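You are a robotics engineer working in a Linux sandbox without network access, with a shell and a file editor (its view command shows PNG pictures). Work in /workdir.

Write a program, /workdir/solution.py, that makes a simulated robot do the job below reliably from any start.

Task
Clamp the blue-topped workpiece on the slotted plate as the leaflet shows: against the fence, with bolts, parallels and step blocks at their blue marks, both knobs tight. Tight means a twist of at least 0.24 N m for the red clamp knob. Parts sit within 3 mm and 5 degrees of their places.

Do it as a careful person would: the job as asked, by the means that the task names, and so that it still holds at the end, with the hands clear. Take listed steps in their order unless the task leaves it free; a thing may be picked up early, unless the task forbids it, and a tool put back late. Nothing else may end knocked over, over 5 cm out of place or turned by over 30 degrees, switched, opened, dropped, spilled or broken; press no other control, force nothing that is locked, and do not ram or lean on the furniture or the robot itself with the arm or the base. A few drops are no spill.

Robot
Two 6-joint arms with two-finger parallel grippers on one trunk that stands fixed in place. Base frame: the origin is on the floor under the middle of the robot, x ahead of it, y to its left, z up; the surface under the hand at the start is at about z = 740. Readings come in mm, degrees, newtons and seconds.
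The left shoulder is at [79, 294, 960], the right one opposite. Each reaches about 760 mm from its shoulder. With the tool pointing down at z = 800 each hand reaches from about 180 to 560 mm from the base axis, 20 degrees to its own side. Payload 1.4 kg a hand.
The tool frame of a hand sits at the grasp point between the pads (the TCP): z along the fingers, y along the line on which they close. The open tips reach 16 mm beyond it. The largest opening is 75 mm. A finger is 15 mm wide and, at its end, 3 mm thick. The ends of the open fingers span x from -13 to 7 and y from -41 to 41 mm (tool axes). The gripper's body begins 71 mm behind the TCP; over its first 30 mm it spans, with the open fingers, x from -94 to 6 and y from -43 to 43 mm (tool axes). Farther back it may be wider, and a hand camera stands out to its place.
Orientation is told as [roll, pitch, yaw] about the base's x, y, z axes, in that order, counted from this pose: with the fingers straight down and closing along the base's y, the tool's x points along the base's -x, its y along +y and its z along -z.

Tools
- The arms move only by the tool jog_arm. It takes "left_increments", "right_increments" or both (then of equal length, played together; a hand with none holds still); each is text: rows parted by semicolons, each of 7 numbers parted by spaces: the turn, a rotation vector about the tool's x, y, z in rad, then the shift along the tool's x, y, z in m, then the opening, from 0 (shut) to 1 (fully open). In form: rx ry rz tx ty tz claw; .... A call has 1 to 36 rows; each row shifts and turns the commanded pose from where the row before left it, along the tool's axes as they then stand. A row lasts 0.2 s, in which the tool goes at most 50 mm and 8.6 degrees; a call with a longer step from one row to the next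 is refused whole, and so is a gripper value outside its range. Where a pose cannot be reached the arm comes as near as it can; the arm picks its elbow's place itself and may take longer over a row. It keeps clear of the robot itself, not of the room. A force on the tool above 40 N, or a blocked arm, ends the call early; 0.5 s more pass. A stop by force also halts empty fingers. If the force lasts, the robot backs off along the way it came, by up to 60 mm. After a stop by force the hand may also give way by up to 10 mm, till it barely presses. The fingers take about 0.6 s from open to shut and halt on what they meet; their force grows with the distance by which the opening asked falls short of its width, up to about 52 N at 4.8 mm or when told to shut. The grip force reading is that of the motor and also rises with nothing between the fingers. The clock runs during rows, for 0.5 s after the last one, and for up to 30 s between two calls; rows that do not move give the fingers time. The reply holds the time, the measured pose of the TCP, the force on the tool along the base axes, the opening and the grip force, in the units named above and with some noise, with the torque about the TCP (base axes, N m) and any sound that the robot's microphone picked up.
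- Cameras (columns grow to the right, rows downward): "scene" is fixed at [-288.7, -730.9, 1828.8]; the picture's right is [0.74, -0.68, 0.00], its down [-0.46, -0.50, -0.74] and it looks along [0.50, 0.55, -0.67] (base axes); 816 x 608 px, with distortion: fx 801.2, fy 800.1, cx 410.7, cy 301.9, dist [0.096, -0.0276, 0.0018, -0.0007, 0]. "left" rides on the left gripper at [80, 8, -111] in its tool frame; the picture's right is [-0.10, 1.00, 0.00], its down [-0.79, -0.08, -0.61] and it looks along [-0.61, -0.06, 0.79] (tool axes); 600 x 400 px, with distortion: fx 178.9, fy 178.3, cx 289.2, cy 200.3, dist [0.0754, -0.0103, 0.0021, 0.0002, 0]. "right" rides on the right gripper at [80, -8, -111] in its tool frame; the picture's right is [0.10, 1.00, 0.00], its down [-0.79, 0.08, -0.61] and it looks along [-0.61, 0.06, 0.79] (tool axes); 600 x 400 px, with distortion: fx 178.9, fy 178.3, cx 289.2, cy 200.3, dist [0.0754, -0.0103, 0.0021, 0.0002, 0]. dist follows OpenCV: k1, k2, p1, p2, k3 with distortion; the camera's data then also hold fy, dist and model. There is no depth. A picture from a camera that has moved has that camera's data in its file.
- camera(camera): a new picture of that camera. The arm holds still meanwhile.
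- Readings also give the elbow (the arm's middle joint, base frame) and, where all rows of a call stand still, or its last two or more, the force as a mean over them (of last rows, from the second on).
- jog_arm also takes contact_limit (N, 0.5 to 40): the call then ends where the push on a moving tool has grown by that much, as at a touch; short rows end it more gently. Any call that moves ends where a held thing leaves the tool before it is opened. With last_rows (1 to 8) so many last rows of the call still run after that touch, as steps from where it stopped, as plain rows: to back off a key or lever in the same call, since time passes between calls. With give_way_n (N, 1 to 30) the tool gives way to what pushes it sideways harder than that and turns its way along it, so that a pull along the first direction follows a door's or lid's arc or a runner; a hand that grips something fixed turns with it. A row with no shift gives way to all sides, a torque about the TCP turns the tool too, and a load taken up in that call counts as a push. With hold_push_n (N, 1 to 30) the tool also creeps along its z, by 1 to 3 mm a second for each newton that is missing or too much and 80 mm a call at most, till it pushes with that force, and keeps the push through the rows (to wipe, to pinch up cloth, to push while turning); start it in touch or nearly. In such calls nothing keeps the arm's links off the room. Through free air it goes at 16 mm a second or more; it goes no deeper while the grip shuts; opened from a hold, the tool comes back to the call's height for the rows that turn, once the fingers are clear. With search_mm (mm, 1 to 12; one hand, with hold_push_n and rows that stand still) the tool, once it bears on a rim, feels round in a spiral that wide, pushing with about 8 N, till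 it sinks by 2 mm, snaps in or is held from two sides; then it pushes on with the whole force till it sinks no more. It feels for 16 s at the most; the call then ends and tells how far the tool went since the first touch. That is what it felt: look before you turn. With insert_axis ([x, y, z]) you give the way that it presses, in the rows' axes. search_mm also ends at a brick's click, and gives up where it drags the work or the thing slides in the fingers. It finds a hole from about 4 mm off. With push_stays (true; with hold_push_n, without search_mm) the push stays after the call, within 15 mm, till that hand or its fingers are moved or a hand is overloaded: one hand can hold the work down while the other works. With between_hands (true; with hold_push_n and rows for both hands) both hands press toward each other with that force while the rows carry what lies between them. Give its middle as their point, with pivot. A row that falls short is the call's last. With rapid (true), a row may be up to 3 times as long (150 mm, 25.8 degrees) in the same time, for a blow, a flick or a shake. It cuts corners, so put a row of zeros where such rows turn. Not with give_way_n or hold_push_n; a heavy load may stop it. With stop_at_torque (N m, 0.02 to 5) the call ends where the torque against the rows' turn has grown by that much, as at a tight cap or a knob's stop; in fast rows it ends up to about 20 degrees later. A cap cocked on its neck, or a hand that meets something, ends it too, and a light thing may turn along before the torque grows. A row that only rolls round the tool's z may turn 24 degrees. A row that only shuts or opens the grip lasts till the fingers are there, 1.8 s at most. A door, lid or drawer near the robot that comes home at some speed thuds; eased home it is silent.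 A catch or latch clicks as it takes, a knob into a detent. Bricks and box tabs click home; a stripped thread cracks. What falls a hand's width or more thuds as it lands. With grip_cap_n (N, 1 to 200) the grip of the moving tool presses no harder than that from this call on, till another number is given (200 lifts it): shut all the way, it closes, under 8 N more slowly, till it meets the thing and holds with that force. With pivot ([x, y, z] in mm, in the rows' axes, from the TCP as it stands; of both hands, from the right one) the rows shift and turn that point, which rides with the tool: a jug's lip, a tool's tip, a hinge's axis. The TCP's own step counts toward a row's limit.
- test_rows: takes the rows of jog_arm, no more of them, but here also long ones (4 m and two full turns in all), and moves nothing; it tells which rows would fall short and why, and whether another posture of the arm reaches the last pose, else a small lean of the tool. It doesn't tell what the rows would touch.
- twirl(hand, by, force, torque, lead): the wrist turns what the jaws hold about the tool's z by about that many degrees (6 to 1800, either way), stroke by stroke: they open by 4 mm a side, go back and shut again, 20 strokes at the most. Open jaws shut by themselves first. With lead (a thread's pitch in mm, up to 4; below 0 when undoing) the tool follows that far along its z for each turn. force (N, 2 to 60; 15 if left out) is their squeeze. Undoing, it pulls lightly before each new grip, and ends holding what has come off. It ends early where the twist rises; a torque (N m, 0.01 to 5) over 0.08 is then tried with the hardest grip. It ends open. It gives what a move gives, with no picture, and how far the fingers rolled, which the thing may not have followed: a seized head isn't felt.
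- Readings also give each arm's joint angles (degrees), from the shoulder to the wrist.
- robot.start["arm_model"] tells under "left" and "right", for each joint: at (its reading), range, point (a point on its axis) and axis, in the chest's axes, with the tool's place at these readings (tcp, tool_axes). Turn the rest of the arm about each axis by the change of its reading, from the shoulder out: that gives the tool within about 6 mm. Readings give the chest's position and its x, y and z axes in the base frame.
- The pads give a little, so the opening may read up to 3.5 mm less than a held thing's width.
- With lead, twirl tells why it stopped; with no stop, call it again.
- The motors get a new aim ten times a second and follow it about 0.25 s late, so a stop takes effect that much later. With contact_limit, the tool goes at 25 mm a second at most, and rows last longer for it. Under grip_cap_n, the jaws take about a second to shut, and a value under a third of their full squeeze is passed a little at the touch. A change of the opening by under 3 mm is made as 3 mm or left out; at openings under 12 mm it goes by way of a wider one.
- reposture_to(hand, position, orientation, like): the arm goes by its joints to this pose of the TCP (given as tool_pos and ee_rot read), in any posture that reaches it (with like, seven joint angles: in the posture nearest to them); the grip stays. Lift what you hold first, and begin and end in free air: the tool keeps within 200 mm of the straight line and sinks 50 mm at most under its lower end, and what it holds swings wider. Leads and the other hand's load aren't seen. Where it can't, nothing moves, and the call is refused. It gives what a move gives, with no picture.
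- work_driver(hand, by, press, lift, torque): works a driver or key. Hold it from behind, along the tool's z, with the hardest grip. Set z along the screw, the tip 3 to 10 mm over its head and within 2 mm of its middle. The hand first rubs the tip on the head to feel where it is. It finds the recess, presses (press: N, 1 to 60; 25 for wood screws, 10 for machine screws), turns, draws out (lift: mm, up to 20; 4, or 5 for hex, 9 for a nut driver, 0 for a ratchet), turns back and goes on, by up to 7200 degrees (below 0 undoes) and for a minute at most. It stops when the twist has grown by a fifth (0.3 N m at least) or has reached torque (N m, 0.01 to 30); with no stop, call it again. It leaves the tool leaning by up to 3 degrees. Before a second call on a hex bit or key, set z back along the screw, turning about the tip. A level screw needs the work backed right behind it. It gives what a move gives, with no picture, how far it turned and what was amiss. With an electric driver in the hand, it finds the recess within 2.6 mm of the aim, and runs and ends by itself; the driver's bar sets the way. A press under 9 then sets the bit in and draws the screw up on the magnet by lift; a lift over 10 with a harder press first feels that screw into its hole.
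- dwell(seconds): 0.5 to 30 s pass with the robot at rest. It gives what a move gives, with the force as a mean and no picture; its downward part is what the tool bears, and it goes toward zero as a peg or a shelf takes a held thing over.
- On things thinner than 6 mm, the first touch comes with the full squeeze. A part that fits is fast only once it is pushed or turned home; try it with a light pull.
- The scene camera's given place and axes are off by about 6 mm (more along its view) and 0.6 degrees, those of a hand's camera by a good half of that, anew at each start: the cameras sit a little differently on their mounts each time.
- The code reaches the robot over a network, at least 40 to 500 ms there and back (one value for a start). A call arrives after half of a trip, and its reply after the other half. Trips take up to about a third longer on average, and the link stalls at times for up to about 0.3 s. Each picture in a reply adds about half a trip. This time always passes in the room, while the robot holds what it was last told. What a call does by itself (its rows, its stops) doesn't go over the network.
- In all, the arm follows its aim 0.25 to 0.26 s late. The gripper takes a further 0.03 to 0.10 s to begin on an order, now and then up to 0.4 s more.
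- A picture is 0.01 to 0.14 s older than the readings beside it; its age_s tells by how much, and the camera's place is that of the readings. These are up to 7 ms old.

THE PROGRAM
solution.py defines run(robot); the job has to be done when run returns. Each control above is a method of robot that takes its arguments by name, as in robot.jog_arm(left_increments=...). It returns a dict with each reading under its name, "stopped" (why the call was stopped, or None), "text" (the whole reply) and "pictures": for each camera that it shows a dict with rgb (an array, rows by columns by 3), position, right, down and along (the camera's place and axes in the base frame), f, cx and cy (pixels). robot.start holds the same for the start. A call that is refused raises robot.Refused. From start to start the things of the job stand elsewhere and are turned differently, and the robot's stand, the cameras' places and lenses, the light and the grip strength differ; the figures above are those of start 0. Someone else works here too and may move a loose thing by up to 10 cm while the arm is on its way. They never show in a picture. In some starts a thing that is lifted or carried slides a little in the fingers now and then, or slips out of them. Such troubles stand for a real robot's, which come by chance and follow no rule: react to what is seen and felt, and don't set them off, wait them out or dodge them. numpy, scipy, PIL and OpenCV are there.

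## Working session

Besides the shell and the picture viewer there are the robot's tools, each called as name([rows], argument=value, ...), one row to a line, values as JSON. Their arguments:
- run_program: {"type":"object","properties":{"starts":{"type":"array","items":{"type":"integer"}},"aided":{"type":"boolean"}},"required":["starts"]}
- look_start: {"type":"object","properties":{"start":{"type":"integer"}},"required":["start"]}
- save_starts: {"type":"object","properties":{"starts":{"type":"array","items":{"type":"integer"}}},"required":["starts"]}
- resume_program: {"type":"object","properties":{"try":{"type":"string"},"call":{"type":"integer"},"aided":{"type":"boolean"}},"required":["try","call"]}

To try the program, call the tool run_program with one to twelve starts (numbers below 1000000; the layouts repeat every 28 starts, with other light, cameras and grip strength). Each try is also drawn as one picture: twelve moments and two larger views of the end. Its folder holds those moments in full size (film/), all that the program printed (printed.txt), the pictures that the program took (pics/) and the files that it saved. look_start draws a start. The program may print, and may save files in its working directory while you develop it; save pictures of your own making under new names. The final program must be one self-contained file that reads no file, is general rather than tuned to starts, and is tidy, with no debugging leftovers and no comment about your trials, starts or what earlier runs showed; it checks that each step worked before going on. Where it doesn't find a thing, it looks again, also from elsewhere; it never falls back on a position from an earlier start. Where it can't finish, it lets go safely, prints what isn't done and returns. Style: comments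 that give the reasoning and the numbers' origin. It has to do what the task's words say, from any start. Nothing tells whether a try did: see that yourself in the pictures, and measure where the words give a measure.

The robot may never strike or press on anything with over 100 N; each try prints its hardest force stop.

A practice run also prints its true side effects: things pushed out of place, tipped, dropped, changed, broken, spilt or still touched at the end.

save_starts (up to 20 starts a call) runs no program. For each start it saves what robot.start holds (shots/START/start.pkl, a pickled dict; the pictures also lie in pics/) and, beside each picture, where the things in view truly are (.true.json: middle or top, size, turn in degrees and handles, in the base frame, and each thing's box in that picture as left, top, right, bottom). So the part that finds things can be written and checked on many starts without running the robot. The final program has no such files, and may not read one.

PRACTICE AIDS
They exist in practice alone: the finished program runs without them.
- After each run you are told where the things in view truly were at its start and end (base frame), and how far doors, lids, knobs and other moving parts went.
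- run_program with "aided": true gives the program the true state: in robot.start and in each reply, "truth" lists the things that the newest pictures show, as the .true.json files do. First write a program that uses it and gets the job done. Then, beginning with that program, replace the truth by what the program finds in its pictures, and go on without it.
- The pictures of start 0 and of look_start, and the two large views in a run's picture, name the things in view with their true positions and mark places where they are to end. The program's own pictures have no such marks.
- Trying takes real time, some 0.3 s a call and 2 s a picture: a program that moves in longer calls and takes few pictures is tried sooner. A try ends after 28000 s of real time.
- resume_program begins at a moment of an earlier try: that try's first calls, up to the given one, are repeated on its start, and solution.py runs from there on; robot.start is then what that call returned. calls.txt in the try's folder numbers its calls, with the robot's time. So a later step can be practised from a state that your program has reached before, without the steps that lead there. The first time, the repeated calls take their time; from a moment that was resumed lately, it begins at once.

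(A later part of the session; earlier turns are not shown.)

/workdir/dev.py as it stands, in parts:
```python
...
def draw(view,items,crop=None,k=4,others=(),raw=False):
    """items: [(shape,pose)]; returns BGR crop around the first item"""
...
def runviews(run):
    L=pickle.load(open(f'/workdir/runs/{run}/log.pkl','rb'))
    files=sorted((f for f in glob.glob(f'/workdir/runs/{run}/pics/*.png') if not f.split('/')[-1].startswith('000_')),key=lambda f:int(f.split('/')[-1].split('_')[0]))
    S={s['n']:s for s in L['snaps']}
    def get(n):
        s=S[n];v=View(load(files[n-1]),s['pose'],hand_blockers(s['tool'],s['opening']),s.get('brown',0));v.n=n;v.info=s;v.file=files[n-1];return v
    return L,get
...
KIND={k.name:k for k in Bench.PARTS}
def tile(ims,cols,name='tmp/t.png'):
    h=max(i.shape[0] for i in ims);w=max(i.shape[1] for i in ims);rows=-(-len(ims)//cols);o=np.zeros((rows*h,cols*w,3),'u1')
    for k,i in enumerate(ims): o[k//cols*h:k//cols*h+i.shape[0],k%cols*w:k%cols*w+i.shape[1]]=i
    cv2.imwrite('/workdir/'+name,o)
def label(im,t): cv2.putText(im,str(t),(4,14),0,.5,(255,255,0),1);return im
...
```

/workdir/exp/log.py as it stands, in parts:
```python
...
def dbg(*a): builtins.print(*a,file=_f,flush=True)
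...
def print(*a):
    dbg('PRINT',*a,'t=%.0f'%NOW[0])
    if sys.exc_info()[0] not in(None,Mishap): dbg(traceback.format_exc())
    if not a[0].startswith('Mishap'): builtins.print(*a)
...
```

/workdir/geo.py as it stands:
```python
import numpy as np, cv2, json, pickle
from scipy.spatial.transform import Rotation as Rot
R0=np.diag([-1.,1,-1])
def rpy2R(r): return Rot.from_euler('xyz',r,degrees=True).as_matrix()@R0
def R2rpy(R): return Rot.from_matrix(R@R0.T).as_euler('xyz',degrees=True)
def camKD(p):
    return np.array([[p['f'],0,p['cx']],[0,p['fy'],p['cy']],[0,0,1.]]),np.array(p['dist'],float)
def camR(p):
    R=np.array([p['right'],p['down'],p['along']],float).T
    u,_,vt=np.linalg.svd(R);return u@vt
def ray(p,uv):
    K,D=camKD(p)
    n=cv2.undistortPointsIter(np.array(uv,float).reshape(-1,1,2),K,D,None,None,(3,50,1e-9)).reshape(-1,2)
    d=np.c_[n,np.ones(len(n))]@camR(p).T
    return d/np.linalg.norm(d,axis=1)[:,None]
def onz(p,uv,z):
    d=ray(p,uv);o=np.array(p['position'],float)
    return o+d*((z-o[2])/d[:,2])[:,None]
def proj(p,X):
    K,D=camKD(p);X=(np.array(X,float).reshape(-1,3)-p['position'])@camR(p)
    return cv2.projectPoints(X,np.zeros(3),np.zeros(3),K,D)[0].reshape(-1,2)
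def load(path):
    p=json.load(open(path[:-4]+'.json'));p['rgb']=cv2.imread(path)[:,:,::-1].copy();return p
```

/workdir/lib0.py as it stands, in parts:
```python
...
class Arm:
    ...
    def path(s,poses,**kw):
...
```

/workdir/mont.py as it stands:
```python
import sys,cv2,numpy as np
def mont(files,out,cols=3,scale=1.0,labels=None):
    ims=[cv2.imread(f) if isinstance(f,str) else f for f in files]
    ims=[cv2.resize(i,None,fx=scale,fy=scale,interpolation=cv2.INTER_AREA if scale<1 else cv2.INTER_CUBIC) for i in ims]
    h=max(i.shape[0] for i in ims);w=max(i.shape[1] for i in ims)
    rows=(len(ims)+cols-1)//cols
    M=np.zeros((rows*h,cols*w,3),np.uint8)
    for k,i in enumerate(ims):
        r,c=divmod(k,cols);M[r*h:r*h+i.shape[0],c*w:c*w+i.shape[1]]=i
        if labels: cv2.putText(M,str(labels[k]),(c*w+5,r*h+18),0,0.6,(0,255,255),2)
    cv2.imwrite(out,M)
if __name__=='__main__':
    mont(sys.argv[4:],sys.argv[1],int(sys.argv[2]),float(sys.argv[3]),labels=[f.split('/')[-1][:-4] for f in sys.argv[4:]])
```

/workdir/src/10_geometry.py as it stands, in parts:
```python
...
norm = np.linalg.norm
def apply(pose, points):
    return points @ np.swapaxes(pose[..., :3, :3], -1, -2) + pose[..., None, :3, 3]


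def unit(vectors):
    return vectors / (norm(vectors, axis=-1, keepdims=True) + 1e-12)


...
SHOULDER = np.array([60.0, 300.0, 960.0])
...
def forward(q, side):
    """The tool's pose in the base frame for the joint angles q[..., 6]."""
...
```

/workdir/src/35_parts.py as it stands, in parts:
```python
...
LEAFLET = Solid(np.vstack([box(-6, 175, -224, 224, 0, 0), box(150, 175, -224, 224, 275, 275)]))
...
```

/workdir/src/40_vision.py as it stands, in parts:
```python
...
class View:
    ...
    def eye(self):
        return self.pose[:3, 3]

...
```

```bash
cd /workdir && export OMP_NUM_THREADS=1; cat > t_far2.py <<'E'
from dev import *
run='042_start121'
L,get=runviews(run);ims=[]
for n in (152,153,154,157,167,173):
    v=get(n);s=v.info
    items=[(KIND[k].solid,p) for k,p in s['things'] if p is not None]+[(LEAFLET,s['fixtures']['leaflet'])]
    ims.append(label(draw(v,items,crop=(0,0,600,250),k=1.5),n))
    print(n,s['q'].round(1),s['play'].round(1),v.eye.round(), v.file)
tile(ims,2)
E
python t_far2.py
```

```text
152 [-6.7 61.9 60.  -5.4 69.7 -6.6] [ 1.   1.  -1.  -0.4 -1.   1. ] [116. 326.  59.] /workdir/runs/042_start121/pics/608_left.png
153 [  4.3  70.2  41.8   8.1 116.7  22.9] [ 0.8  1.  -1.   1.   0.8  0.8] [135. 205.  61.] /workdir/runs/042_start121/pics/611_left.png
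154 [-11.9  77.   30.6  17.5  48.7 -24.3] [-1.   1.  -1.   1.  -1.  -0.5] [142. 385.  46.] /workdir/runs/042_start121/pics/615_left.png
157 [-12.   78.7  26.8  20.3  47.9 -24.7] [-1.   1.  -1.   1.  -1.  -0.5] [143. 385.  47.] /workdir/runs/042_start121/pics/629_left.png
167 [-11.8  82.   28.4  15.6  48.7 -24. ] [-0.6  1.  -1.   0.4 -1.   1. ] [142. 384.  10.] /workdir/runs/042_start121/pics/672_left.png
173 [  2.8  76.5  32.4  12.5 118.6  24.4] [ 0.9  1.  -1.   1.   0.7  0.9] [144. 219.  47.] /workdir/runs/042_start121/pics/707_left.png
```

View /workdir/tmp/t.png

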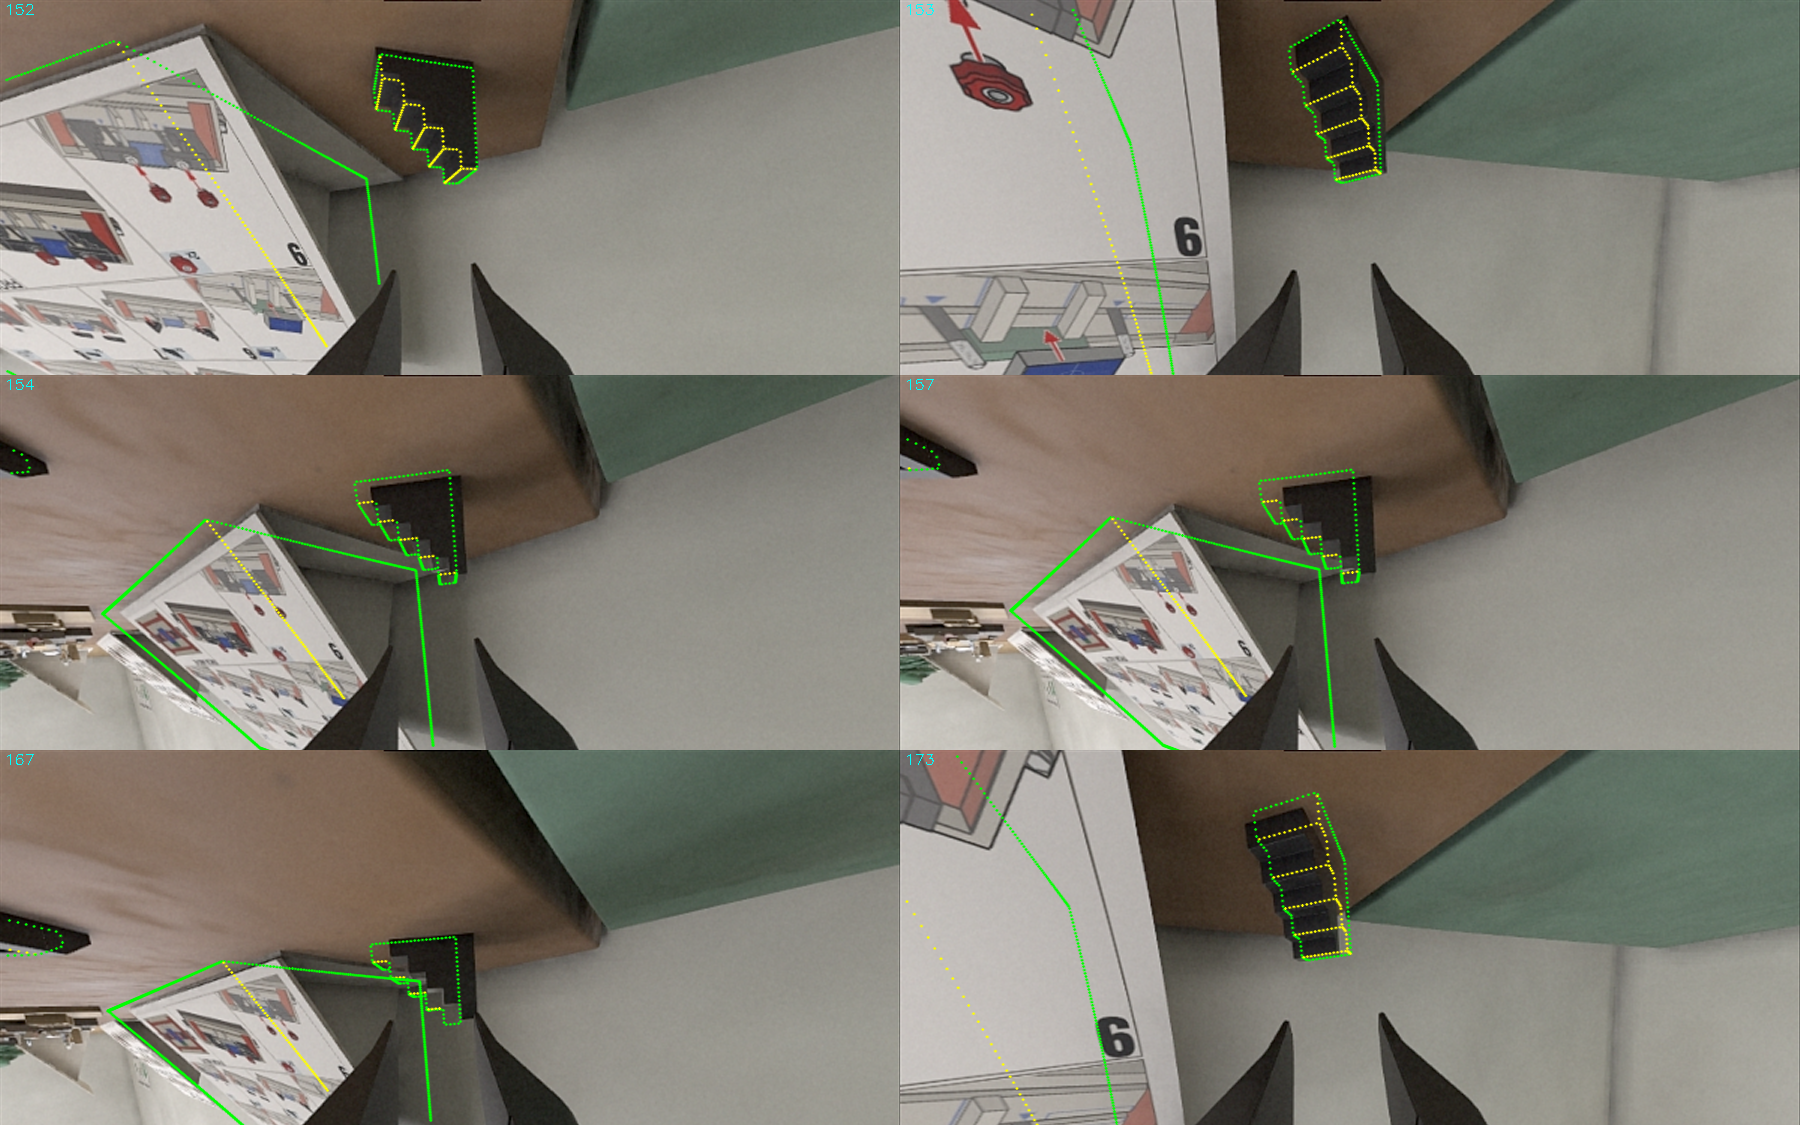

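```bash
cd /workdir && export OMP_NUM_THREADS=1; cat src/10_geometry.py | sed -n 75,124p; python - <<'E'
from dev import *
run='042_start121'
L,get=runviews(run)
S=L['sync'];Q=L['q']
for r in S[(S[:,0]>865)]: print('sync t%.1f'%r[0],'cmd',r[2:8].round(1),'before',r[8:14].round(1),'after',r[14:20].round(1))
for n in (152,153,154,157,160,163,166,167,170,173):
    v=get(n);print(n,v.info['q'].round(1),json.load(open(v.file[:-4]+'.json')).get('age_s'))
q=np.array([-12,77,31,17,48,-24.])
for q3 in (45,40,35,30,27,20,14,0,-14):
    q[2]=q3;print(q3,norm(forward(np.r_[q[:3],0,90,0]*[1,1,1,1,1,1],1)[:3,3]-SHOULDER).round(1))
E
sed -n 605,632p runs/042_start121/calls.txt
```

```text
# Link lengths and joint ranges are those of robot.start["arm_model"]. `side` is +1 for the
# left arm and -1 for its mirror image, the right one. The third of the seven joints in the
# readings is a dummy and is left out.

SHOULDER = np.array([60.0, 300.0, 960.0])
UPPER_ARM, FOREARM, ELBOW_OFFSET, SHOULDER_OFFSET = 264.0, 245.0, 60.0, 20.0
WRIST, HAND, TCP_OFFSET = 73.9, 166.4, 44.0
JOINT_MIN = np.array([-148.0, -88.0, 15.0, -88.0, 2.0, -118.0])
JOINT_MAX = np.array([173.0, 118.0, 175.0, 88.0, 178.0, 118.0])
FINGERS_DOWN = turn(Y, 180)


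def forward(q, side):
    """The tool's pose in the base frame for the joint angles q[..., 6]."""
    return (shift(*SHOULDER * [1, side, 1]) @ turn(Z, -side * q[..., 0]) @ shift(SHOULDER_OFFSET)
            @ turn(Y, q[..., 1]) @ shift(z=UPPER_ARM)
            @ turn(Y, q[..., 2]) @ shift(-ELBOW_OFFSET, 0, FOREARM)
            @ turn(Y, q[..., 3]) @ shift(z=WRIST)
            @ turn(X, -side * (q[..., 4] - 90)) @ turn(Z, -side * q[..., 5])
            @ shift(TCP_OFFSET, 0, HAND))


def backward(pose, side):
    """Joint angles (elbow up) for tool poses; NaN where the arm is too short."""
    wrist = (pose @ [-TCP_OFFSET, 0, -HAND, 1])[..., :3] - SHOULDER * [1, side, 1]
    azimuth = np.degrees(np.arctan2(wrist[..., 1], wrist[..., 0]))
    m = turn(Z, -azimuth) @ pose
    pitch = np.arctan2(m[..., 0, 2], m[..., 2, 2]) % (2 * np.pi)
    out = np.hypot(wrist[..., 0], wrist[..., 1]) - SHOULDER_OFFSET - WRIST * np.sin(pitch)
    up = wrist[..., 2] - WRIST * np.cos(pitch)
    lower = np.hypot(FOREARM, ELBOW_OFFSET)
    cos = (out ** 2 + up ** 2 - UPPER_ARM ** 2 - lower ** 2) / (2 * UPPER_ARM * lower)
    bend = np.arccos(np.where(abs(cos) <= 1, cos, np.nan))
    lift = np.arctan2(out, up) - np.arctan2(lower * np.sin(bend), UPPER_ARM + lower * cos)
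    elbow = bend + np.arctan2(ELBOW_OFFSET, FOREARM)
    rest = np.degrees([lift, elbow, pitch - lift - elbow,
                       np.pi / 2 + side * np.arcsin(m[..., 1, 2].clip(-1, 1)),
                       -side * np.arctan2(m[..., 1, 0], m[..., 1, 1])])
    return np.stack([-side * azimuth, *rest], -1)


def joint_room(q):
    """Degrees to the nearest joint limit; negative where the pose is out of reach."""
    return np.nan_to_num(np.minimum(q - JOINT_MIN, JOINT_MAX - q).min(-1), nan=-99.0)


def jacobian(function, x, step=1e-3):
    """Derivative of a pose by the numbers x, as twists in the pose's own axes."""
    home = inv(function(x))
    return untwist(np.array([home @ function(x + e) for e in np.eye(len(x)) * step])).T / step
sync t866.7 cmd [-6.5 62.7 59.4 -4.9 69.2 -6.6] before [-6.7 60.9 62.2 -5.4 69.8 -6.6] after [-6.7 61.8 60.2 -5.5 69.7 -6.6]
sync t870.4 cmd [  4.7  71.   41.7   8.3 117.6  23.4] before [  4.3  70.2  42.6   7.6 116.7  22.8] after [  4.3  70.1  42.    8.  116.7  22.9]
sync t878.4 cmd [-12.1  77.7  30.3  18.2  48.3 -24.7] before [-11.9  76.4  31.5  17.5  48.7 -24.4] after [-11.9  76.9  30.9  17.4  48.7 -24.4]
sync t881.7 cmd [-12.2  84.3  27.5  17.4  48.2 -24.5] before [-12.2  84.3  27.5  17.4  48.2 -24.5] after [-12.2  85.1  27.5  17.9  48.2 -24.5]
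sync t887.9 cmd [-2.7 61.3 63.1 -7.9 86.2  3. ] before [-2.7 60.9 60.  -6.6 86.1  3. ] after [-2.8 61.  62.4 -6.9 86.   3. ]
sync t891.2 cmd [  4.2  70.   44.9   7.4 117.5  23.2] before [  3.9  69.   45.9   6.3 117.   22.7] after [  3.9  69.1  45.8   6.3 117.   22.7]
sync t899.2 cmd [-12.2  79.5  27.2  20.5  47.4 -25.3] before [-12.   78.2  28.   19.8  47.9 -24.8] after [-12.   78.4  27.4  20.1  47.9 -24.8]
sync t909.5 cmd [-6.3 59.  63.  -5.7 70.2 -6.7] before [-6.6 60.2 62.8 -4.9 69.6 -6.8] after [-6.6 59.8 61.5 -5.4 69.6 -6.8]
sync t913.2 cmd [  4.8  67.6  48.1   5.3 118.   23.4] before [  4.5  66.3  49.5   4.  117.3  23. ] after [  4.5  66.3  49.5   4.  117.3  23. ]
sync t921.2 cmd [-12.1  79.9  26.   21.   47.7 -25.3] before [-11.8  78.7  27.7  20.5  48.5 -25.2] after [-11.8  78.9  26.6  20.7  48.4 -25.2]
sync t923.8 cmd [-11.8  81.9  27.3  22.9  48.1 -25.2] before [-11.8  81.9  27.3  22.9  48.1 -25.2] after [-11.8  80.8  28.1  22.3  48.1 -25.2]
sync t926.8 cmd [-11.9  80.4  26.9  28.6  48.1 -25.3] before [-11.9  80.4  26.9  28.6  48.1 -25.3] after [-11.8  80.5  28.6  27.8  48.1 -25.3]
sync t932.7 cmd [-2.4 59.4 66.6 -9.6 86.4  3.2] before [-2.6 58.5 65.6 -9.6 85.9  2.9] after [-2.6 58.6 65.5 -9.6 85.9  2.9]
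sync t936.1 cmd [  4.8  67.8  48.8   5.8 118.   23.5] before [  4.4  66.3  50.4   5.  117.3  23.3] after [  4.5  66.8  49.5   5.4 117.3  23.3]
sync t944.5 cmd [-12.   79.   28.2  19.6  48.2 -25.1] before [-11.9  78.9  28.5  20.   48.6 -24.9] after [-11.9  79.5  28.1  19.9  48.6 -24.9]
sync t953.9 cmd [ -2.2  56.8  66.5 -10.   86.5   3.2] before [-2.4 58.1 64.9 -9.3 85.9  2.8] after [-2.4 58.1 65.2 -9.3 86.   3. ]
sync t957.2 cmd [  4.8  67.3  49.1   5.2 118.   23.7] before [  4.5  65.9  51.    3.5 117.4  23.2] after [  4.5  66.1  51.    3.5 117.4  23.3]
sync t965.3 cmd [-12.   78.6  28.5  19.7  48.2 -24.9] before [-11.8  77.6  27.2  19.6  48.7 -24.6] after [-11.8  79.8  26.7  21.2  48.7 -24.6]
sync t986.3 cmd [-2.2 60.1 65.5 -8.4 86.6  3.2] before [-2.5 59.3 63.8 -7.8 86.   2.9] after [-2.5 59.4 64.6 -8.  86.   2.9]
sync t989.6 cmd [  4.9  68.3  47.9   6.3 118.2  23.6] before [  4.6  66.9  49.6   4.8 117.3  23.2] after [  4.6  67.1  49.3   4.8 117.3  23.2]
sync t996.6 cmd [  3.8  79.9  26.   25.  116.4  29.2] before [  4.1  78.2  28.1  23.1 116.8  29. ] after [  4.1  79.4  26.4  23.8 116.7  29. ]
sync t999.2 cmd [  4.1  80.7  28.6  26.8 116.7  29. ] before [  4.1  80.7  28.6  26.8 116.7  29. ] after [  4.1  79.6  29.1  26.1 116.7  29. ]
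sync t1004.9 cmd [-2.6 60.4 64.8 -8.7 85.8  2.5] before [-2.3 60.2 62.8 -8.1 86.4  2.8] after [-2.4 60.2 63.7 -8.4 86.3  2.8]
sync t1007.9 cmd [-9.9 66.4 53.6 -3.1 79.5 -1.1] before [-9.5 65.4 54.4 -3.9 80.  -0.4] after [-9.7 65.5 54.3 -3.9 79.7 -0.5]
sync t1015.4 cmd [  3.1  77.6  31.4  13.5 119.4  24.7] before [  2.8  75.5  35.7  11.4 118.7  24.4] after [  2.8  76.2  32.9  12.3 118.7  24.4]
sync t1023.0 cmd [-35.2   0.   98.4  76.6  89.7 -30.5] before [-35.    0.8  97.5  75.8  90.3 -30.1] after [-35.    0.6  98.2  76.2  90.3 -30.1]
sync t1025.1 cmd [-35.2   0.4 100.2  75.4  90.5 -29.7] before [-34.9   0.2 100.3  74.9  89.8 -30. ] after [-35.1   0.2 100.3  75.2  90.2 -30. ]
152 [-6.7 61.9 60.  -5.4 69.7 -6.6] 0.033
153 [  4.3  70.2  41.8   8.1 116.7  22.9] 0.052
154 [-11.9  77.   30.6  17.5  48.7 -24.3] 0.031
157 [-12.   78.7  26.8  20.3  47.9 -24.7] 0.051
160 [-11.8  79.2  26.1  20.9  48.4 -25.2] 0.027
163 [-11.9  79.7  27.6  20.1  48.6 -24.9] 0.027
166 [-11.8  80.1  26.3  21.4  48.7 -24.5] 0.047
167 [-11.8  82.   28.4  15.6  48.7 -24. ] 0.035
170 [  4.1  80.1  27.   24.6 116.7  29. ] 0.035
173 [  2.8  76.5  32.4  12.5 118.6  24.4] 0.034
45 721.2
40 731.8
35 741.0
30 749.0
27 753.2
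20 761.0
14 765.7
0 768.9
-14 761.4
605 944.5 s reposture_to
606 944.7 s camera
607 949.6 s jog_arm
608 950.7 s jog_arm
609 953.0 s jog_arm
610 953.9 s reposture_to
611 954.1 s camera
612 956.3 s jog_arm
613 957.2 s reposture_to
614 957.4 s camera
615 961.1 s jog_arm
616 964.4 s jog_arm
617 965.3 s reposture_to
618 965.5 s camera
619 967.3 s jog_arm
620 967.5 s camera
621 968.8 s jog_arm
622 969.8 s jog_arm
623 971.9 s jog_arm
624 973.0 s jog_arm
625 974.1 s jog_arm
626 975.3 s jog_arm
627 976.4 s jog_arm
628 977.5 s jog_arm
629 978.8 s jog_arm
630 980.1 s jog_arm
631 982.3 s jog_arm
632 985.4 s jog_arm
```

```bash
cd /workdir && export OMP_NUM_THREADS=1; cat > t_far3.py <<'E'
from dev import *
import re,os
rows=[]
for d in sorted(glob.glob('/workdir/runs/0[34]*')):
    if not os.path.exists(d+'/log.pkl') or int(d.split('/')[-1][:3])<33: continue
    L=pickle.load(open(d+'/log.pkl','rb'));S={s['n']:s for s in L['snaps']};n=None;Q=L['q']
    for l in open(d+'/dbg.txt'):
        if m:=re.match(r'    snap (\d+) . t=(\d+)',l): n=int(m[1]);t=float(m[2]);lock='UNL' not in l
        if m:=re.match(r'     sight c=(\S+) s=(\S+)',l): c,s=float(m[1]),float(m[2])
        if m:=re.match(r'   track (.*?) \(.*err \[(.*?)\]',l):
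            if n not in S: continue
            e=np.array(m[2].split(),float);sn=S[n];side=1 if sn['name']=='left' else -1
            sh=apply(sn['base'],SHOULDER[None]*[1,side,1])[0];r=unit((sn['tool'][:3,3]-sh)*[1,1,0])
            if sn['q'][2]<48:
                k=np.nonzero(Q[:,0]<=t+.6)[0][-1]
                rows.append((d.split('/')[-1],n,m[1][:6],sn['name'][0],sn['q'].round(0),round(e@r,1),c,s,lock,Q[k,14:17].round(0)))
last=None
for r in rows: print(*r)
E
python t_far3.py | cut -c1-150
```

```text
033_start16 141 step b l [ -4.  70.  45.  21.  59. -29.] -1.8 0.56 0.55 False [ 6. -0.  1.]
033_start16 221 washer r [37. 58. 47. 53. 92.  8.] -0.2 0.49 0.55 True [-1. -1. -3.]
033_start16 323 knob r [  47.   58.   48.   66.  110. -110.] -0.6 0.6 0.68 True [-1.  0. -2.]
033_start16 324 knob l [31. 61. 36. 71. 98. 30.] 0.0 0.75 0.65 True [ 8. -4.  2.]
033_start16 325 knob l [31. 60. 38. 70. 98. 30.] 0.0 0.75 0.63 True [ 8. -4.  1.]
033_start2 111 fence r [ 34.  63.  45.  55.  64. -52.] -0.2 0.89 0.87 True [-1.  0. -2.]
033_start2 158 step b l [  3.  65.  45.  64.  65. -71.] 1.0 0.7 0.77 True [ 7. -1.  2.]
033_start2 159 step b l [  3.  64.  44.  64.  65. -71.] 0.6 0.74 0.79 True [16.  0. -1.]
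033_start2 168 step b l [   7.   67.   47.   56.  108. -108.] 1.2 0.79 0.61 False [ 3. -0.  1.]
033_start2 282 knob l [35. 55. 47. 71. 93. 65.] 0.0 0.72 0.76 True [-6.  5. -2.]
033_start2 283 knob l [35. 55. 47. 71. 93. 66.] 0.0 0.73 0.74 True [-4.  4. -0.]
033_start20 178 strap l [ 58.  58.  46.  52.  78. -29.] 0.3 0.52 0.6 True [-3.  3. -3.]
033_start21 35 bolt r [ 3. 59. 43. 60. 89. -9.] 0.6 0.9 0.56 True [10. -0.  0.]
033_start21 36 bolt r [ 3. 59. 44. 58. 90. -9.] 0.0 0.9 0.64 True [2. 0. 3.]
033_start21 44 bolt r [ 35.  58.  44.  63. 100.  32.] 0.4 0.55 0.61 True [-3. -2. -2.]
033_start21 147 step b l [ 15.  67.  47.  29. 117.  34.] 0.8 0.83 0.79 False [11. -4. -2.]
033_start21 230 strap r [ 33.  58.  46.  60.  74. -56.] -0.6 0.62 0.61 True [-2. -1. -2.]
033_start21 308 knob r [34. 56. 44. 62. 94. 10.] 0.9 0.66 0.64 True [-6. -4.  0.]
033_start21 309 knob r [34. 57. 45. 61. 94. 10.] 1.0 0.69 0.62 True [4. 2. 3.]
033_start24 38 bolt r [43. 59. 41. 78. 98. 42.] -0.1 0.51 0.59 True [-3. -3. -0.]
033_start4 73 bolt r [44. 59. 41. 75. 95. 45.] -0.4 0.54 0.68 True [-3. -4. -2.]
033_start6 51 bolt r [-8. 57. 47. 50. 88. -9.] 2.8 0.91 0.54 False [ 6. -2.  1.]
033_start6 77 fence r [28. 61. 44. 57. 96. 25.] -0.0 0.79 0.84 True [-0. -1. -2.]
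033_start6 133 step b l [23. 63. 48. 36. 97. 13.] 0.0 0.77 0.6 True [ 6. -3.  0.]
033_start6 200 step b l [ 31.  57.  47.  62.  75. -60.] -4.2 0.52 0.27 True [-2.  1. -2.]
035_start36 47 bolt r [ 53.  67.  31.  60. 119.  47.] -0.3 0.61 0.77 True [-6. -7.  0.]
035_start36 123 step b l [  3.  65.  42.  67.  68. -64.] 0.6 0.77 0.82 True [-7. -0. -0.]
035_start36 124 step b l [  3.  63.  47.  64.  68. -64.] 0.5 0.74 0.84 True [ 8.  0. -0.]
035_start38 54 bolt r [ 55.  61.  41.  50. 120.  50.] 0.6 0.53 0.64 True [-1. -2. -2.]
035_start38 67 bolt r [43. 59. 42. 65. 99. 42.] 0.4 0.57 0.5 True [-6. -6. -1.]
035_start38 203 step b l [ -1.  63.  45.  68. 107.  87.] 4.2 0.86 0.79 False [-5.  0. -0.]
035_start38 204 step b l [ -2.  63.  46.  66. 107.  87.] 3.9 0.87 0.78 False [-4. -0. -0.]
035_start39 37 bolt r [48. 61. 39. 72. 99. 48.] -0.7 0.56 0.54 True [-3. -5. -2.]
035_start39 322 knob r [ 40.  56.  48.  77.  82. 110.] 0.3 0.68 0.66 True [ 0. -1. -3.]
035_start41 211 strap l [  4.  64.  43.  61.  69. -67.] 2.0 0.63 0.44 True [-10.  -0.   1.]
035_start41 212 strap l [  4.  68.  46.  55.  69. -67.] 3.1 0.55 0.4 True [1. 0. 2.]
035_start41 283 strap r [55. 70. 33. 81. 89. 86.] 1.8 0.78 0.55 True [-6. -8. -1.]
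035_start41 284 strap r [56. 73. 36. 75. 90. 87.] 1.7 0.75 0.55 True [-6. -7.  2.]
035_start42 43 bolt r [-0. 59. 45. 72. 89.  0.] 1.8 0.82 0.53 False [15. -1.  0.]
035_start42 44 bolt r [-0. 60. 45. 71. 89.  1.] 3.4 0.77 0.51 False [-1. -1.  2.]
035_start42 205 step b l [  8.  65.  47.  64.  74. 110.] 0.5 0.72 0.6 True [ 2. -1.  0.]
035_start42 330 knob l [43. 57. 44. 77. 95. 68.] -0.6 0.69 0.71 True [-7.  7. -2.]
035_start42 331 knob l [43. 57. 45. 76. 95. 69.] -0.5 0.7 0.73 True [ 5. -5.  0.]
035_start43 198 strap l [ 40.  58.  47.  59.  70. -47.] -0.5 0.46 0.7 True [ 4. -3. -0.]
035_start45 42 bolt r [-3. 61. 41. 64. 91. -1.] 1.9 0.91 0.59 False [10.  0.  0.]
035_start45 43 bolt r [-3. 61. 43. 63. 91. -1.] 0.7 0.88 0.53 False [-2.  0.  2.]
035_start45 62 fence r [34. 61. 46. 61. 98. 31.] -0.1 0.81 0.8 True [-2. -1. -2.]
035_start45 114 step b l [  8.  68.  40.  69.  60. -81.] 0.6 0.39 0.62 True [-2. -1.  0.]
035_start45 115 step b l [  7.  66.  41.  68.  59. -81.] 0.5 0.44 0.69 True [ 8.  0. -1.]
035_start45 147 strap l [ 19.  63.  46.  61.  69. -62.] -0.0 0.49 0.61 True [-15.   4.   0.]
035_start55 138 step b r [ 39.  67.  43.  67. 105. -98.] 0.4 0.71 0.44 True [-0. -1.  2.]
035_start55 139 step b r [ 40.  67.  44.  65. 105. -98.] 0.4 0.69 0.43 True [-0. -1.  2.]
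039_start58 92 fence r [ 34.  63.  44.  57.  65. -54.] -0.3 0.82 0.67 True [-1. -0. -2.]
039_start58 149 step b l [  3.  65.  42.  66.  65. -72.] 0.7 0.74 0.77 True [1. 0. 1.]
039_start58 150 step b l [  3.  65.  43.  65.  65. -71.] 1.1 0.76 0.81 True [ 8. -0.  1.]
039_start58 259 knob l [35. 56. 46. 71. 93. 64.] -0.2 0.72 0.72 True [-7.  6. -1.]
039_start59 135 step b l [ 49.  58.  45.  62.  80. -40.] -0.1 0.79 0.68 True [-1.  2. -3.]
039_start60 359 step b l [-18.  70.  42.  26.  38. -39.] -1.6 0.32 0.34 False [3. 1. 2.]
039_start60 360 step b l [-19.  72.  47.  20.  38. -38.] 0.0 0.35 0.62 False [-0.  0.  1.]
039_start62 51 bolt r [-8. 57. 48. 50. 88. -8.] 2.2 0.88 0.58 False [14. -2.  0.]
039_start62 328 knob r [34. 55. 46. 60. 93.  9.] 0.6 0.7 0.7 True [-4. -2. -2.]
039_start62 329 knob l [ 38.  55.  46.  57. 101.  35.] 0.8 0.76 0.67 True [-5.  5. -1.]
039_start65 45 bolt r [ 46.  61.  38.  54. 111.  43.] 0.1 0.61 0.64 True [-5. -4.  0.]
039_start65 50 bolt r [ 6. 60. 41. 52. 92.  4.] 2.5 0.86 0.49 False [11.  0.  2.]
039_start65 51 bolt r [ 6. 62. 41. 51. 92.  4.] 2.3 0.87 0.54 False [-6. -2. -1.]
039_start65 209 step b r [30. 57. 47. 64. 94. 30.] -0.2 0.74 0.6 True [-1. -1. -2.]
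039_start65 214 step b l [-13.  76.  33.  17.  48. -25.] 1.8 0.41 0.33 False [-19.  -4.   0.]
039_start65 215 step b l [-13.  81.  29.  15.  48. -25.] 2.6 0.4 0.32 False [-13.  -4.   1.]
039_start65 220 step b l [-12.  75.  34.  16.  49. -25.] 1.6 0.55 0.32 False [-14.  -4.   1.]
039_start65 221 step b l [-13.  82.  29.  15.  48. -24.] 4.9 0.37 0.41 False [10.  2. -1.]
039_start65 224 step b l [-12.  78.  31.  19.  48. -25.] 3.8 0.47 0.33 False [-12.  -4.   1.]
039_start65 225 step b l [-13.  82.  27.  16.  48. -25.] 7.3 0.44 0.33 False [-10.  -2.   2.]
039_start65 230 step b l [-12.  75.  34.  16.  49. -25.] 1.8 0.53 0.35 False [-14.  -4.   0.]
039_start65 231 step b l [-13.  80.  31.  14.  48. -24.] 1.9 0.41 0.32 False [-9. -2.  1.]
039_start65 234 step b l [-11.  73.  39.  13.  51. -22.] 0.1 0.52 0.32 False [7. 0. 1.]
039_start65 235 step b l [-12.  75.  42.   7.  51. -22.] -1.7 0.42 0.34 False [-3. -1.  0.]
039_start65 286 strap l [ 33.  57.  46.  58.  68. -51.] -0.4 0.6 0.58 True [-8.  5. -2.]
039_start65 355 knob l [ 37.  55.  45.  63. 107.  61.] 1.3 0.75 0.51 True [-3.  2.  0.]
039_start65 356 knob l [ 37.  56.  48.  61. 107.  61.] 1.2 0.73 0.47 True [-4.  4. -0.]
039_start65 380 knob l [62. 63. 46. 44. 85.  1.] 1.8 0.46 0.51 False [-2.  3. -0.]
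039_start65 381 knob l [63. 66. 48. 40. 85.  0.] 1.6 0.38 0.53 False [ 0. -0.  2.]
039_start68 29 bolt r [ 2. 60. 44. 55. 92. -2.] 0.5 0.86 0.63 True [9. 1. 0.]
039_start68 30 bolt r [ 2. 60. 45. 53. 91. -2.] 0.4 0.81 0.59 True [8. 0. 1.]
039_start68 192 bolt r [-5. 60. 42. 56. 89. -9.] -0.5 0.93 0.63 False [6. 0. 1.]
039_start68 193 bolt r [-6. 60. 43. 55. 88. -9.] -0.6 0.88 0.59 False [4. 1. 1.]
039_start68 347 step b r [ 30.  73.  33.  40. 104.  15.] -0.2 0.85 0.84 False [1. 1. 2.]
039_start68 348 step b r [ 30.  72.  36.  38. 104.  14.] 0.8 0.81 0.84 False [-6. -3. -0.]
039_start68 400 step b l [  5.  65.  47.  36.  70. -29.] 0.3 0.7 0.61 True [-15.   1.  -0.]
039_start68 560 knob r [24. 60. 38. 75. 91. -1.] -0.2 0.72 0.77 True [-10.  -4.  -2.]
039_start68 561 knob r [24. 60. 38. 75. 91. -2.] -0.1 0.72 0.77 True [-3. -1. -2.]
039_start68 589 knob r [24. 60. 40. 73. 91.  0.] -0.3 0.7 0.73 True [-5. -2. -1.]
039_start68 590 knob r [24. 59. 42. 73. 91.  1.] -0.1 0.72 0.72 True [ 2.  1. -1.]
039_start68 612 knob l [ 37.  60.  38.  63. 103.  34.] 0.1 0.74 0.56 True [-6.  5. -1.]
039_start68 613 knob l [ 37.  59.  42.  61. 103.  35.] 0.0 0.72 0.5 True [ 7. -5. -1.]
039_start72 149 workpi r [ 31.  61.  42.  65.  70. -56.] 0.2 0.43 0.64 True [-2. -2. -3.]
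039_start72 157 step b l [ 11.  70.  43.  30.  40. -44.] 1.1 0.76 0.84 True [-8.  1.  2.]
039_start72 158 step b l [ 12.  72.  46.  23.  40. -43.] 1.2 0.78 0.92 True [-1.  0.  2.]
039_start72 180 step b l [ -4.  70.  45.  21.  58. -29.] -1.0 0.6 0.66 False [ 0. -0.  4.]
039_start72 181 step b l [ -4.  71.  48.  19.  58. -28.] 0.2 0.52 0.71 False [ 2. -0.  2.]
039_start72 218 strap l [ 32.  60.  48.  50.  59. -52.] -0.2 0.66 0.54 True [-0.  1. -2.]
039_start72 278 washer r [37. 59. 44. 54. 92.  8.] 0.2 0.43 0.45 True [ 8.  7. -1.]
039_start72 339 knob r [  47.   59.   47.   65.  111. -110.] 0.4 0.61 0.65 True [ 6.  7. -1.]
039_start74 163 step b l [ 15.  66.  47.  43. 115.  37.] 1.9 0.81 0.83 False [ 6. -2.  1.]
039_start74 164 step b l [ 15.  66.  47.  42. 115.  36.] 2.2 0.79 0.79 False [-2.  1.  1.]
039_start74 191 strap l [ 25.  73.  28.  83.  90. -91.] 6.2 0.62 0.56 False [-7.  2. -0.]
039_start74 192 strap l [ 26.  77.  27.  79.  90. -91.] 7.6 0.58 0.65 False [-0.  1.  1.]
039_start74 239 strap l [ 38.  60.  43.  65.  71. -49.] -0.0 0.39 0.54 True [ 2. -2. -2.]
039_start81 29 bolt r [-3. 67. 36. 40. 84. -5.] 0.0 0.94 0.65 False [-17.   2.  -1.]
039_start81 30 bolt r [-4. 66. 39. 38. 84. -5.] 2.1 0.9 0.66 False [11. -1.  0.]
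039_start81 171 step b r [ 11.  71.  43.  31.  46. -44.] 0.7 0.86 0.87 True [-2.  0.  1.]
039_start81 172 step b r [ 12.  71.  44.  29.  45. -44.] 0.8 0.84 0.88 True [-9. -1.  0.]
039_start81 178 step b r [ 24.  64.  48.  43. 103.  28.] -0.2 0.87 0.74 True [-7. -3.  1.]
039_start81 263 strap l [-2. 65. 47. 67. 75. 94.] 1.2 0.8 0.58 False [4. 1. 2.]
039_start81 283 strap r [ 31.  58.  48.  62.  68. -58.] -0.2 0.67 0.59 True [ 4.  3. -2.]
039_start81 327 knob r [23. 56. 47. 70. 87.  1.] -0.3 0.72 0.74 True [-8. -4. -1.]
039_start81 367 knob r [32. 59. 40. 66. 89.  9.] 0.5 0.7 0.69 True [-2. -0. -2.]
039_start81 368 knob r [32. 59. 42. 64. 89.  9.] 0.6 0.7 0.61 True [4. 3. 1.]
040_start68 29 bolt r [ 2. 60. 44. 55. 92. -2.] 0.5 0.86 0.64 True [8. 1. 0.]
040_start68 30 bolt r [ 2. 59. 46. 53. 91. -2.] 0.5 0.82 0.63 True [7. 1. 1.]
041_start100 137 step b l [ -4.  70.  45.  22.  58. -29.] 1.1 0.61 0.71 False [ 2. -0. -2.]
041_start100 138 step b l [ -4.  71.  45.  20.  58. -29.] 0.3 0.56 0.7 False [-8. -0.  2.]
041_start100 219 washer r [37. 60. 43. 55. 93.  8.] -0.4 0.46 0.41 True [-3. -2. -2.]
041_start100 296 knob l [31. 61. 36. 72. 97. 29.] 0.9 0.73 0.6 True [-8.  6. -2.]
041_start100 297 knob l [31. 61. 36. 71. 97. 29.] 0.8 0.73 0.63 True [ 4. -1.  1.]
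041_start103 165 step b l [ 13.  74.  30.  57.  46. -62.] 0.9 0.77 0.77 True [-4. -0. -2.]
041_start103 166 step b l [ 13.  74.  32.  54.  46. -62.] 0.8 0.77 0.81 True [ 1. -1.  0.]
041_start103 200 step b l [ -7.  73.  37.  24.  43. -36.] 0.6 0.41 0.6 False [ 6. -0. -0.]
041_start103 201 step b l [ -7.  77.  38.  21.  42. -36.] 0.2 0.35 0.65 False [-8. -1.  1.]
041_start103 252 strap l [  4.  70.  31.  82.  65. -99.] -0.2 0.35 0.47 True [-8. -0.  0.]
041_start103 253 strap l [  3.  71.  39.  74.  65. -99.] 0.3 0.3 0.47 False [ 1. -1.  3.]
041_start103 272 strap l [ 40.  58.  46.  59.  70. -49.] -0.7 0.54 0.75 True [-2.  2. -3.]
041_start107 208 strap l [ 11.  62.  48.  59.  72. -51.] -0.2 0.72 0.79 True [ 9. -2. -1.]
041_start109 29 bolt r [-3. 65. 39. 38. 84. -4.] 3.2 0.91 0.63 False [11. -1.  1.]
041_start109 30 bolt r [-3. 67. 36. 39. 84. -4.] 1.7 0.9 0.62 False [-9. -0.  1.]
041_start109 64 bolt r [ 52.  61.  43.  54.  83. -11.] 1.3 1.04 0.62 True [-3. -5.  0.]
041_start109 65 bolt r [ 53.  63.  42.  53.  83. -10.] 1.3 1.07 0.66 True [-4. -4. -0.]
041_start109 273 strap l [-2. 65. 46. 67. 75. 94.] 0.2 0.8 0.67 False [-6. -1.  1.]
041_start109 357 knob r [23. 56. 46. 70. 88.  1.] 0.3 0.72 0.71 True [-9. -3. -1.]
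041_start109 358 knob r [23. 56. 46. 70. 87.  1.] 0.1 0.71 0.69 True [0. 0. 2.]
041_start109 397 knob l [ 37.  60.  38.  63. 103.  34.] -0.1 0.76 0.67 True [-8.  6. -2.]
041_start109 398 knob l [ 37.  59.  40.  62. 103.  35.] -0.3 0.76 0.62 True [ 8. -5.  2.]
041_start87 168 step b l [ 49.  60.  41.  65.  80. -39.] -0.1 0.82 0.66 True [-0. -1. -3.]
041_start88 37 bolt r [ 55.  58.  45.  58. 112.  54.] 0.3 0.53 0.53 True [-0. -2. -2.]
041_start88 60 bolt r [44. 59. 41. 75. 93. 45.] -0.1 0.51 0.42 True [-2. -2.  0.]
041_start88 359 knob r [52. 55. 48. 53. 90.  8.] 1.3 0.68 0.44 True [-0. -2. -3.]
041_start89 37 bolt r [ 40.  55.  47.  54. 102.  37.] 0.1 0.6 0.62 True [-2. -3. -2.]
041_start89 202 step b l [ 32.  62.  45.  42.  48. -49.] -1.6 0.76 0.6 True [ 0. -1. -2.]
041_start89 220 step b l [  6.  68.  42.  38.  73. -19.] 0.6 0.79 0.53 True [ 1. -1.  2.]
041_start89 221 step b l [  6.  67.  46.  34.  75. -18.] 1.0 0.8 0.64 True [ 9. -0. -1.]
041_start89 327 knob r [30. 59. 39. 68. 89.  7.] 2.1 0.7 0.7 True [-8. -6. -3.]
041_start89 328 knob r [30. 58. 42. 66. 89.  7.] 1.7 0.7 0.69 True [11.  7.  0.]
041_start90 67 fence r [28. 60. 46. 56. 97. 25.] -0.3 0.78 0.67 True [-2. -0. -2.]
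041_start90 153 step b l [23. 64. 46. 37. 96. 13.] 0.4 0.78 0.82 True [-10.   4.  -1.]
041_start90 154 step b l [23. 65. 47. 36. 96. 12.] 0.5 0.8 0.84 True [ 2. -2.  1.]
041_start90 351 knob l [ 38.  55.  46.  57. 101.  34.] -0.0 0.75 0.61 True [-1.  2.  0.]
041_start93 38 bolt r [ 46.  62.  37.  54. 112.  43.] -0.3 0.61 0.69 True [2. 2. 3.]
041_start93 43 bolt r [ 7. 60. 44. 50. 92.  4.] 2.7 0.85 0.57 False [ 3. -0. -1.]
041_start93 44 bolt r [ 6. 61. 43. 49. 92.  3.] 1.1 0.86 0.55 False [-2.  1. -0.]
041_start93 64 fence r [ 32.  62.  46.  43.  58. -51.] -0.5 0.81 0.86 True [-2. -1. -2.]
041_start93 168 step b l [-12.  75.  35.  15.  49. -25.] 0.3 0.52 0.35 False [-7. -2.  0.]
041_start93 169 step b l [-12.  80.  31.  14.  48. -25.] 1.1 0.43 0.34 False [-4. -2.  1.]
041_start93 228 strap l [ 33.  57.  48.  57.  68. -52.] -1.8 0.45 0.69 True [-2.  1. -2.]
041_start93 291 knob l [ 37.  55.  46.  62. 107.  61.] 0.8 0.75 0.59 True [ 2. -2.  3.]
041_start93 292 knob l [ 37.  55.  47.  61. 106.  60.] 0.9 0.73 0.54 True [ 2. -2.  2.]
041_start93 316 knob l [62. 63. 45. 44. 85.  0.] 1.3 0.43 0.55 False [-7. 13.  0.]
041_start93 317 knob l [63. 66. 48. 39. 85.  0.] 2.2 0.37 0.6 False [ 1. -1.  2.]
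041_start96 29 bolt r [ 2. 59. 47. 53. 91. -2.] 0.6 0.8 0.57 True [10. -0.  1.]
041_start96 42 bolt r [-5. 59. 45. 54. 89. -9.] 0.3 0.92 0.61 False [ 7. -0.  1.]
041_start96 43 bolt r [-6. 59. 45. 53. 88. -9.] -1.1 0.91 0.55 False [1. 0. 2.]
042_start118 63 fence r [27. 64. 39. 61. 96. 26.] -0.4 0.78 0.72 True [-2. -1. -2.]
042_start118 152 step b l [23. 63. 47. 38. 97. 14.] -0.1 0.79 0.67 True [-6.  2. -2.]
042_start118 346 knob r [34. 55. 46. 60. 93.  9.] 0.9 0.65 0.65 True [-2. -1. -2.]
042_start118 347 knob l [ 38.  55.  47.  56. 101.  35.] 0.6 0.75 0.54 True [-8.  7. -1.]
042_start121 38 bolt r [ 47.  61.  39.  53. 113.  43.] 0.4 0.61 0.68 True [-1. -4. -1.]
042_start121 67 fence r [ 32.  66.  34.  52.  61. -51.] 0.4 0.8 0.69 True [-9. -5. -1.]
042_start121 127 step b l [ 12.  63.  46.  44.  81. -12.] -0.4 0.75 0.8 True [3. 1. 2.]
042_start121 128 step b l [ 12.  63.  48.  43.  81. -12.] 0.1 0.77 0.84 True [11. -1. -0.]
042_start121 149 step b r [30. 57. 47. 63. 94. 30.] 0.2 0.74 0.68 True [-2. -1. -2.]
042_start121 154 step b l [-12.  77.  31.  18.  49. -24.] 6.7 0.55 0.62 False [-12.  -4.   1.]
042_start121 166 step b l [-12.  80.  26.  21.  49. -25.] 3.8 0.22 0.21 False [-15.  -3.   3.]
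042_start121 167 step b l [-12.  82.  28.  16.  49. -24.] 0.1 0.21 0.2 False [ 0. -1.  2.]
042_start121 173 step b l [  3.  76.  32.  13. 119.  24.] 7.4 0.83 0.7 False [-18.   2.   1.]
042_start128 172 step b l [ -5.  70.  45.  22.  58. -29.] -0.1 0.58 0.68 False [13.  1. -1.]
042_start128 173 step b l [ -4.  71.  47.  19.  58. -28.] 0.3 0.54 0.65 False [-1.  1.  2.]
042_start128 291 washer r [37. 59. 45. 53. 92.  8.] 0.0 0.49 0.55 True [-3. -1. -3.]
042_start128 346 knob r [  47.   60.   45.   68.  111. -111.] -0.8 0.66 0.65 True [ 3.  4. -3.]
042_start128 347 knob l [31. 61. 35. 72. 97. 29.] 0.1 0.74 0.62 True [-2.  2. -0.]
042_start128 348 knob l [31. 61. 37. 70. 97. 29.] 0.0 0.74 0.6 True [ 9. -5.  1.]
042_start130 43 bolt r [-15.  58.  47.  54.  84. -13.] 0.9 0.9 0.51 False [2. 0. 1.]
042_start130 146 step b l [ 15.  66.  48.  40. 114.  36.] 2.8 0.75 0.76 False [-6.  2.  0.]
042_start130 180 strap l [ 29.  76.  24.  85.  98. -88.] 8.5 0.59 0.41 False [-1.  2.  1.]
042_start130 181 strap l [ 29.  79.  28.  78.  98. -88.] 7.7 0.46 0.37 False [-2.  1.  0.]
042_start130 225 strap l [ 39.  61.  41.  66.  72. -49.] 0.5 0.45 0.49 True [ 0.  0. -3.]
042_start131 187 step b l [ 13.  73.  32.  56.  47. -62.] 0.7 0.77 0.82 True [ 0. -1. -0.]
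042_start131 188 step b l [ 12.  72.  36.  52.  46. -62.] 0.5 0.78 0.81 True [ 4. -1. -0.]
042_start131 200 step b l [ -7.  74.  38.  25.  42. -37.] -0.5 0.4 0.48 False [-6. -2.  1.]
042_start131 201 step b l [ -7.  76.  39.  21.  42. -37.] -0.0 0.35 0.6 False [-12.  -0.   3.]
042_start131 222 strap l [  4.  69.  34.  81.  65. -99.] -0.1 0.51 0.49 True [-2. -0. -0.]
042_start131 223 strap l [  3.  70.  41.  73.  65. -99.] 0.2 0.43 0.54 False [ 1. -1.  1.]
042_start131 236 strap l [ 40.  58.  47.  59.  70. -49.] -1.2 0.66 0.5 True [ 1.  0. -1.]
042_start131 336 knob r [32. 57. 47. 73. 78. 95.] 0.4 0.68 0.62 True [-2. -1. -2.]
042_start132 164 strap l [ 58.  57.  47.  50.  78. -29.] 0.4 0.61 0.64 True [-1.  0. -2.]
042_start137 29 bolt r [-3. 66. 38. 38. 84. -5.] -1.1 0.75 0.46 False [-0.  1.  0.]
042_start137 30 bolt r [-3. 65. 40. 37. 84. -5.] 0.7 0.7 0.47 False [11. -1.  0.]
042_start137 137 step b r [ 11.  71.  43.  31.  46. -43.] 1.2 0.83 0.69 True [ 2. -0.  1.]
042_start137 138 step b r [ 12.  71.  44.  29.  46. -43.] 1.1 0.82 0.68 True [0. 0. 1.]
042_start137 250 strap l [-2. 65. 45. 68. 75. 94.] 1.1 0.8 0.63 False [ 1. -0.  1.]
042_start137 316 knob r [23. 56. 46. 70. 88.  1.] -0.3 0.71 0.64 True [1. 0. 0.]
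042_start137 356 knob l [ 37.  59.  39.  63. 103.  35.] 1.1 0.75 0.61 True [-8.  7. -2.]
042_start137 357 knob l [ 38.  59.  41.  61. 103.  35.] 0.9 0.73 0.55 True [ 8. -6.  1.]
042_start93 38 bolt r [ 46.  64.  34.  56. 112.  44.] -0.2 0.57 0.64 True [-4. -4. -0.]
042_start93 43 bolt r [ 6. 59. 45. 50. 92.  3.] 3.1 0.86 0.55 False [10.  1.  0.]
042_start93 44 bolt r [ 6. 61. 43. 49. 92.  3.] 0.8 0.87 0.52 False [-11.  -0.  -2.]
042_start93 132 step b l [ 11.  63.  47.  45.  80. -13.] -0.6 0.76 0.66 True [ 8. -1. -3.]
042_start93 159 step b r [30. 56. 47. 63. 94. 31.] -0.2 0.78 0.62 True [-3. -4. -1.]
042_start93 184 step b l [-12.  75.  34.  16.  48. -25.] -0.7 0.5 0.31 False [-14.  -4.   1.]
042_start93 185 step b l [-13.  79.  33.  13.  49. -25.] -2.0 0.43 0.34 False [-11.  -3.   2.]
042_start93 188 step b l [-11.  72.  41.  11.  50. -23.] -2.9 0.49 0.32 False [-15.  -4.   2.]
042_start93 189 step b l [-12.  75.  41.   8.  50. -23.] -4.2 0.41 0.32 False [-2. -0.  2.]
042_start93 192 step b l [-10.  76.  34.  13.  53. -21.] 0.3 0.5 0.31 False [-15.  -3.   1.]
042_start93 193 step b l [-11.  79.  36.   9.  52. -21.] -1.8 0.4 0.3 False [-8. -2.  2.]
042_start93 305 knob l [ 37.  56.  44.  63. 106.  61.] 0.3 0.74 0.55 True [-7.  6. -1.]
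042_start93 306 knob l [ 37.  55.  48.  61. 106.  61.] 0.4 0.74 0.53 True [ 2. -2. -1.]
042_start93 330 knob l [62. 64. 45. 44. 86.  1.] 1.4 0.42 0.56 False [-4.  7.  0.]
042_start93 331 knob l [63. 66. 46. 40. 86.  2.] 2.3 0.37 0.58 False [ 0. -1.  3.]
042_start96 29 bolt r [ 2. 58. 47. 53. 91. -2.] 0.7 0.83 0.57 True [ 8. -0.  1.]
042_start96 42 bolt r [-5. 58. 46. 53. 88. -9.] -0.3 0.9 0.62 False [ 7.  0. -0.]
042_start96 43 bolt r [-5. 60. 46. 53. 88. -9.] -0.5 0.87 0.61 False [-6.  1.  0.]
042_start96 141 step b r [ 30.  71.  38.  38. 104.  15.] -0.7 0.86 0.79 False [3. 1. 1.]
042_start96 142 step b r [ 30.  71.  38.  37. 104.  15.] 0.6 0.83 0.82 False [ 9.  6. -0.]
042_start96 166 step b l [  5.  65.  47.  35.  70. -28.] 0.3 0.73 0.77 True [-9.  1.  1.]
042_start96 167 step b l [  5.  65.  48.  34.  70. -28.] 0.6 0.67 0.73 True [ 0. -1.  2.]
042_start96 313 knob r [24. 58. 41. 74. 91. -1.] 0.1 0.72 0.74 True [-10.  -3.  -2.]
042_start96 314 knob r [24. 59. 41. 73. 91. -1.] -0.0 0.72 0.71 True [7. 4. 2.]
042_start96 354 knob l [ 37.  59.  39.  63. 103.  35.] 0.5 0.76 0.66 True [-6.  5. -1.]
042_start96 355 knob l [ 37.  60.  40.  62. 103.  35.] 0.4 0.76 0.63 True [-5.  4.  0.]
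```

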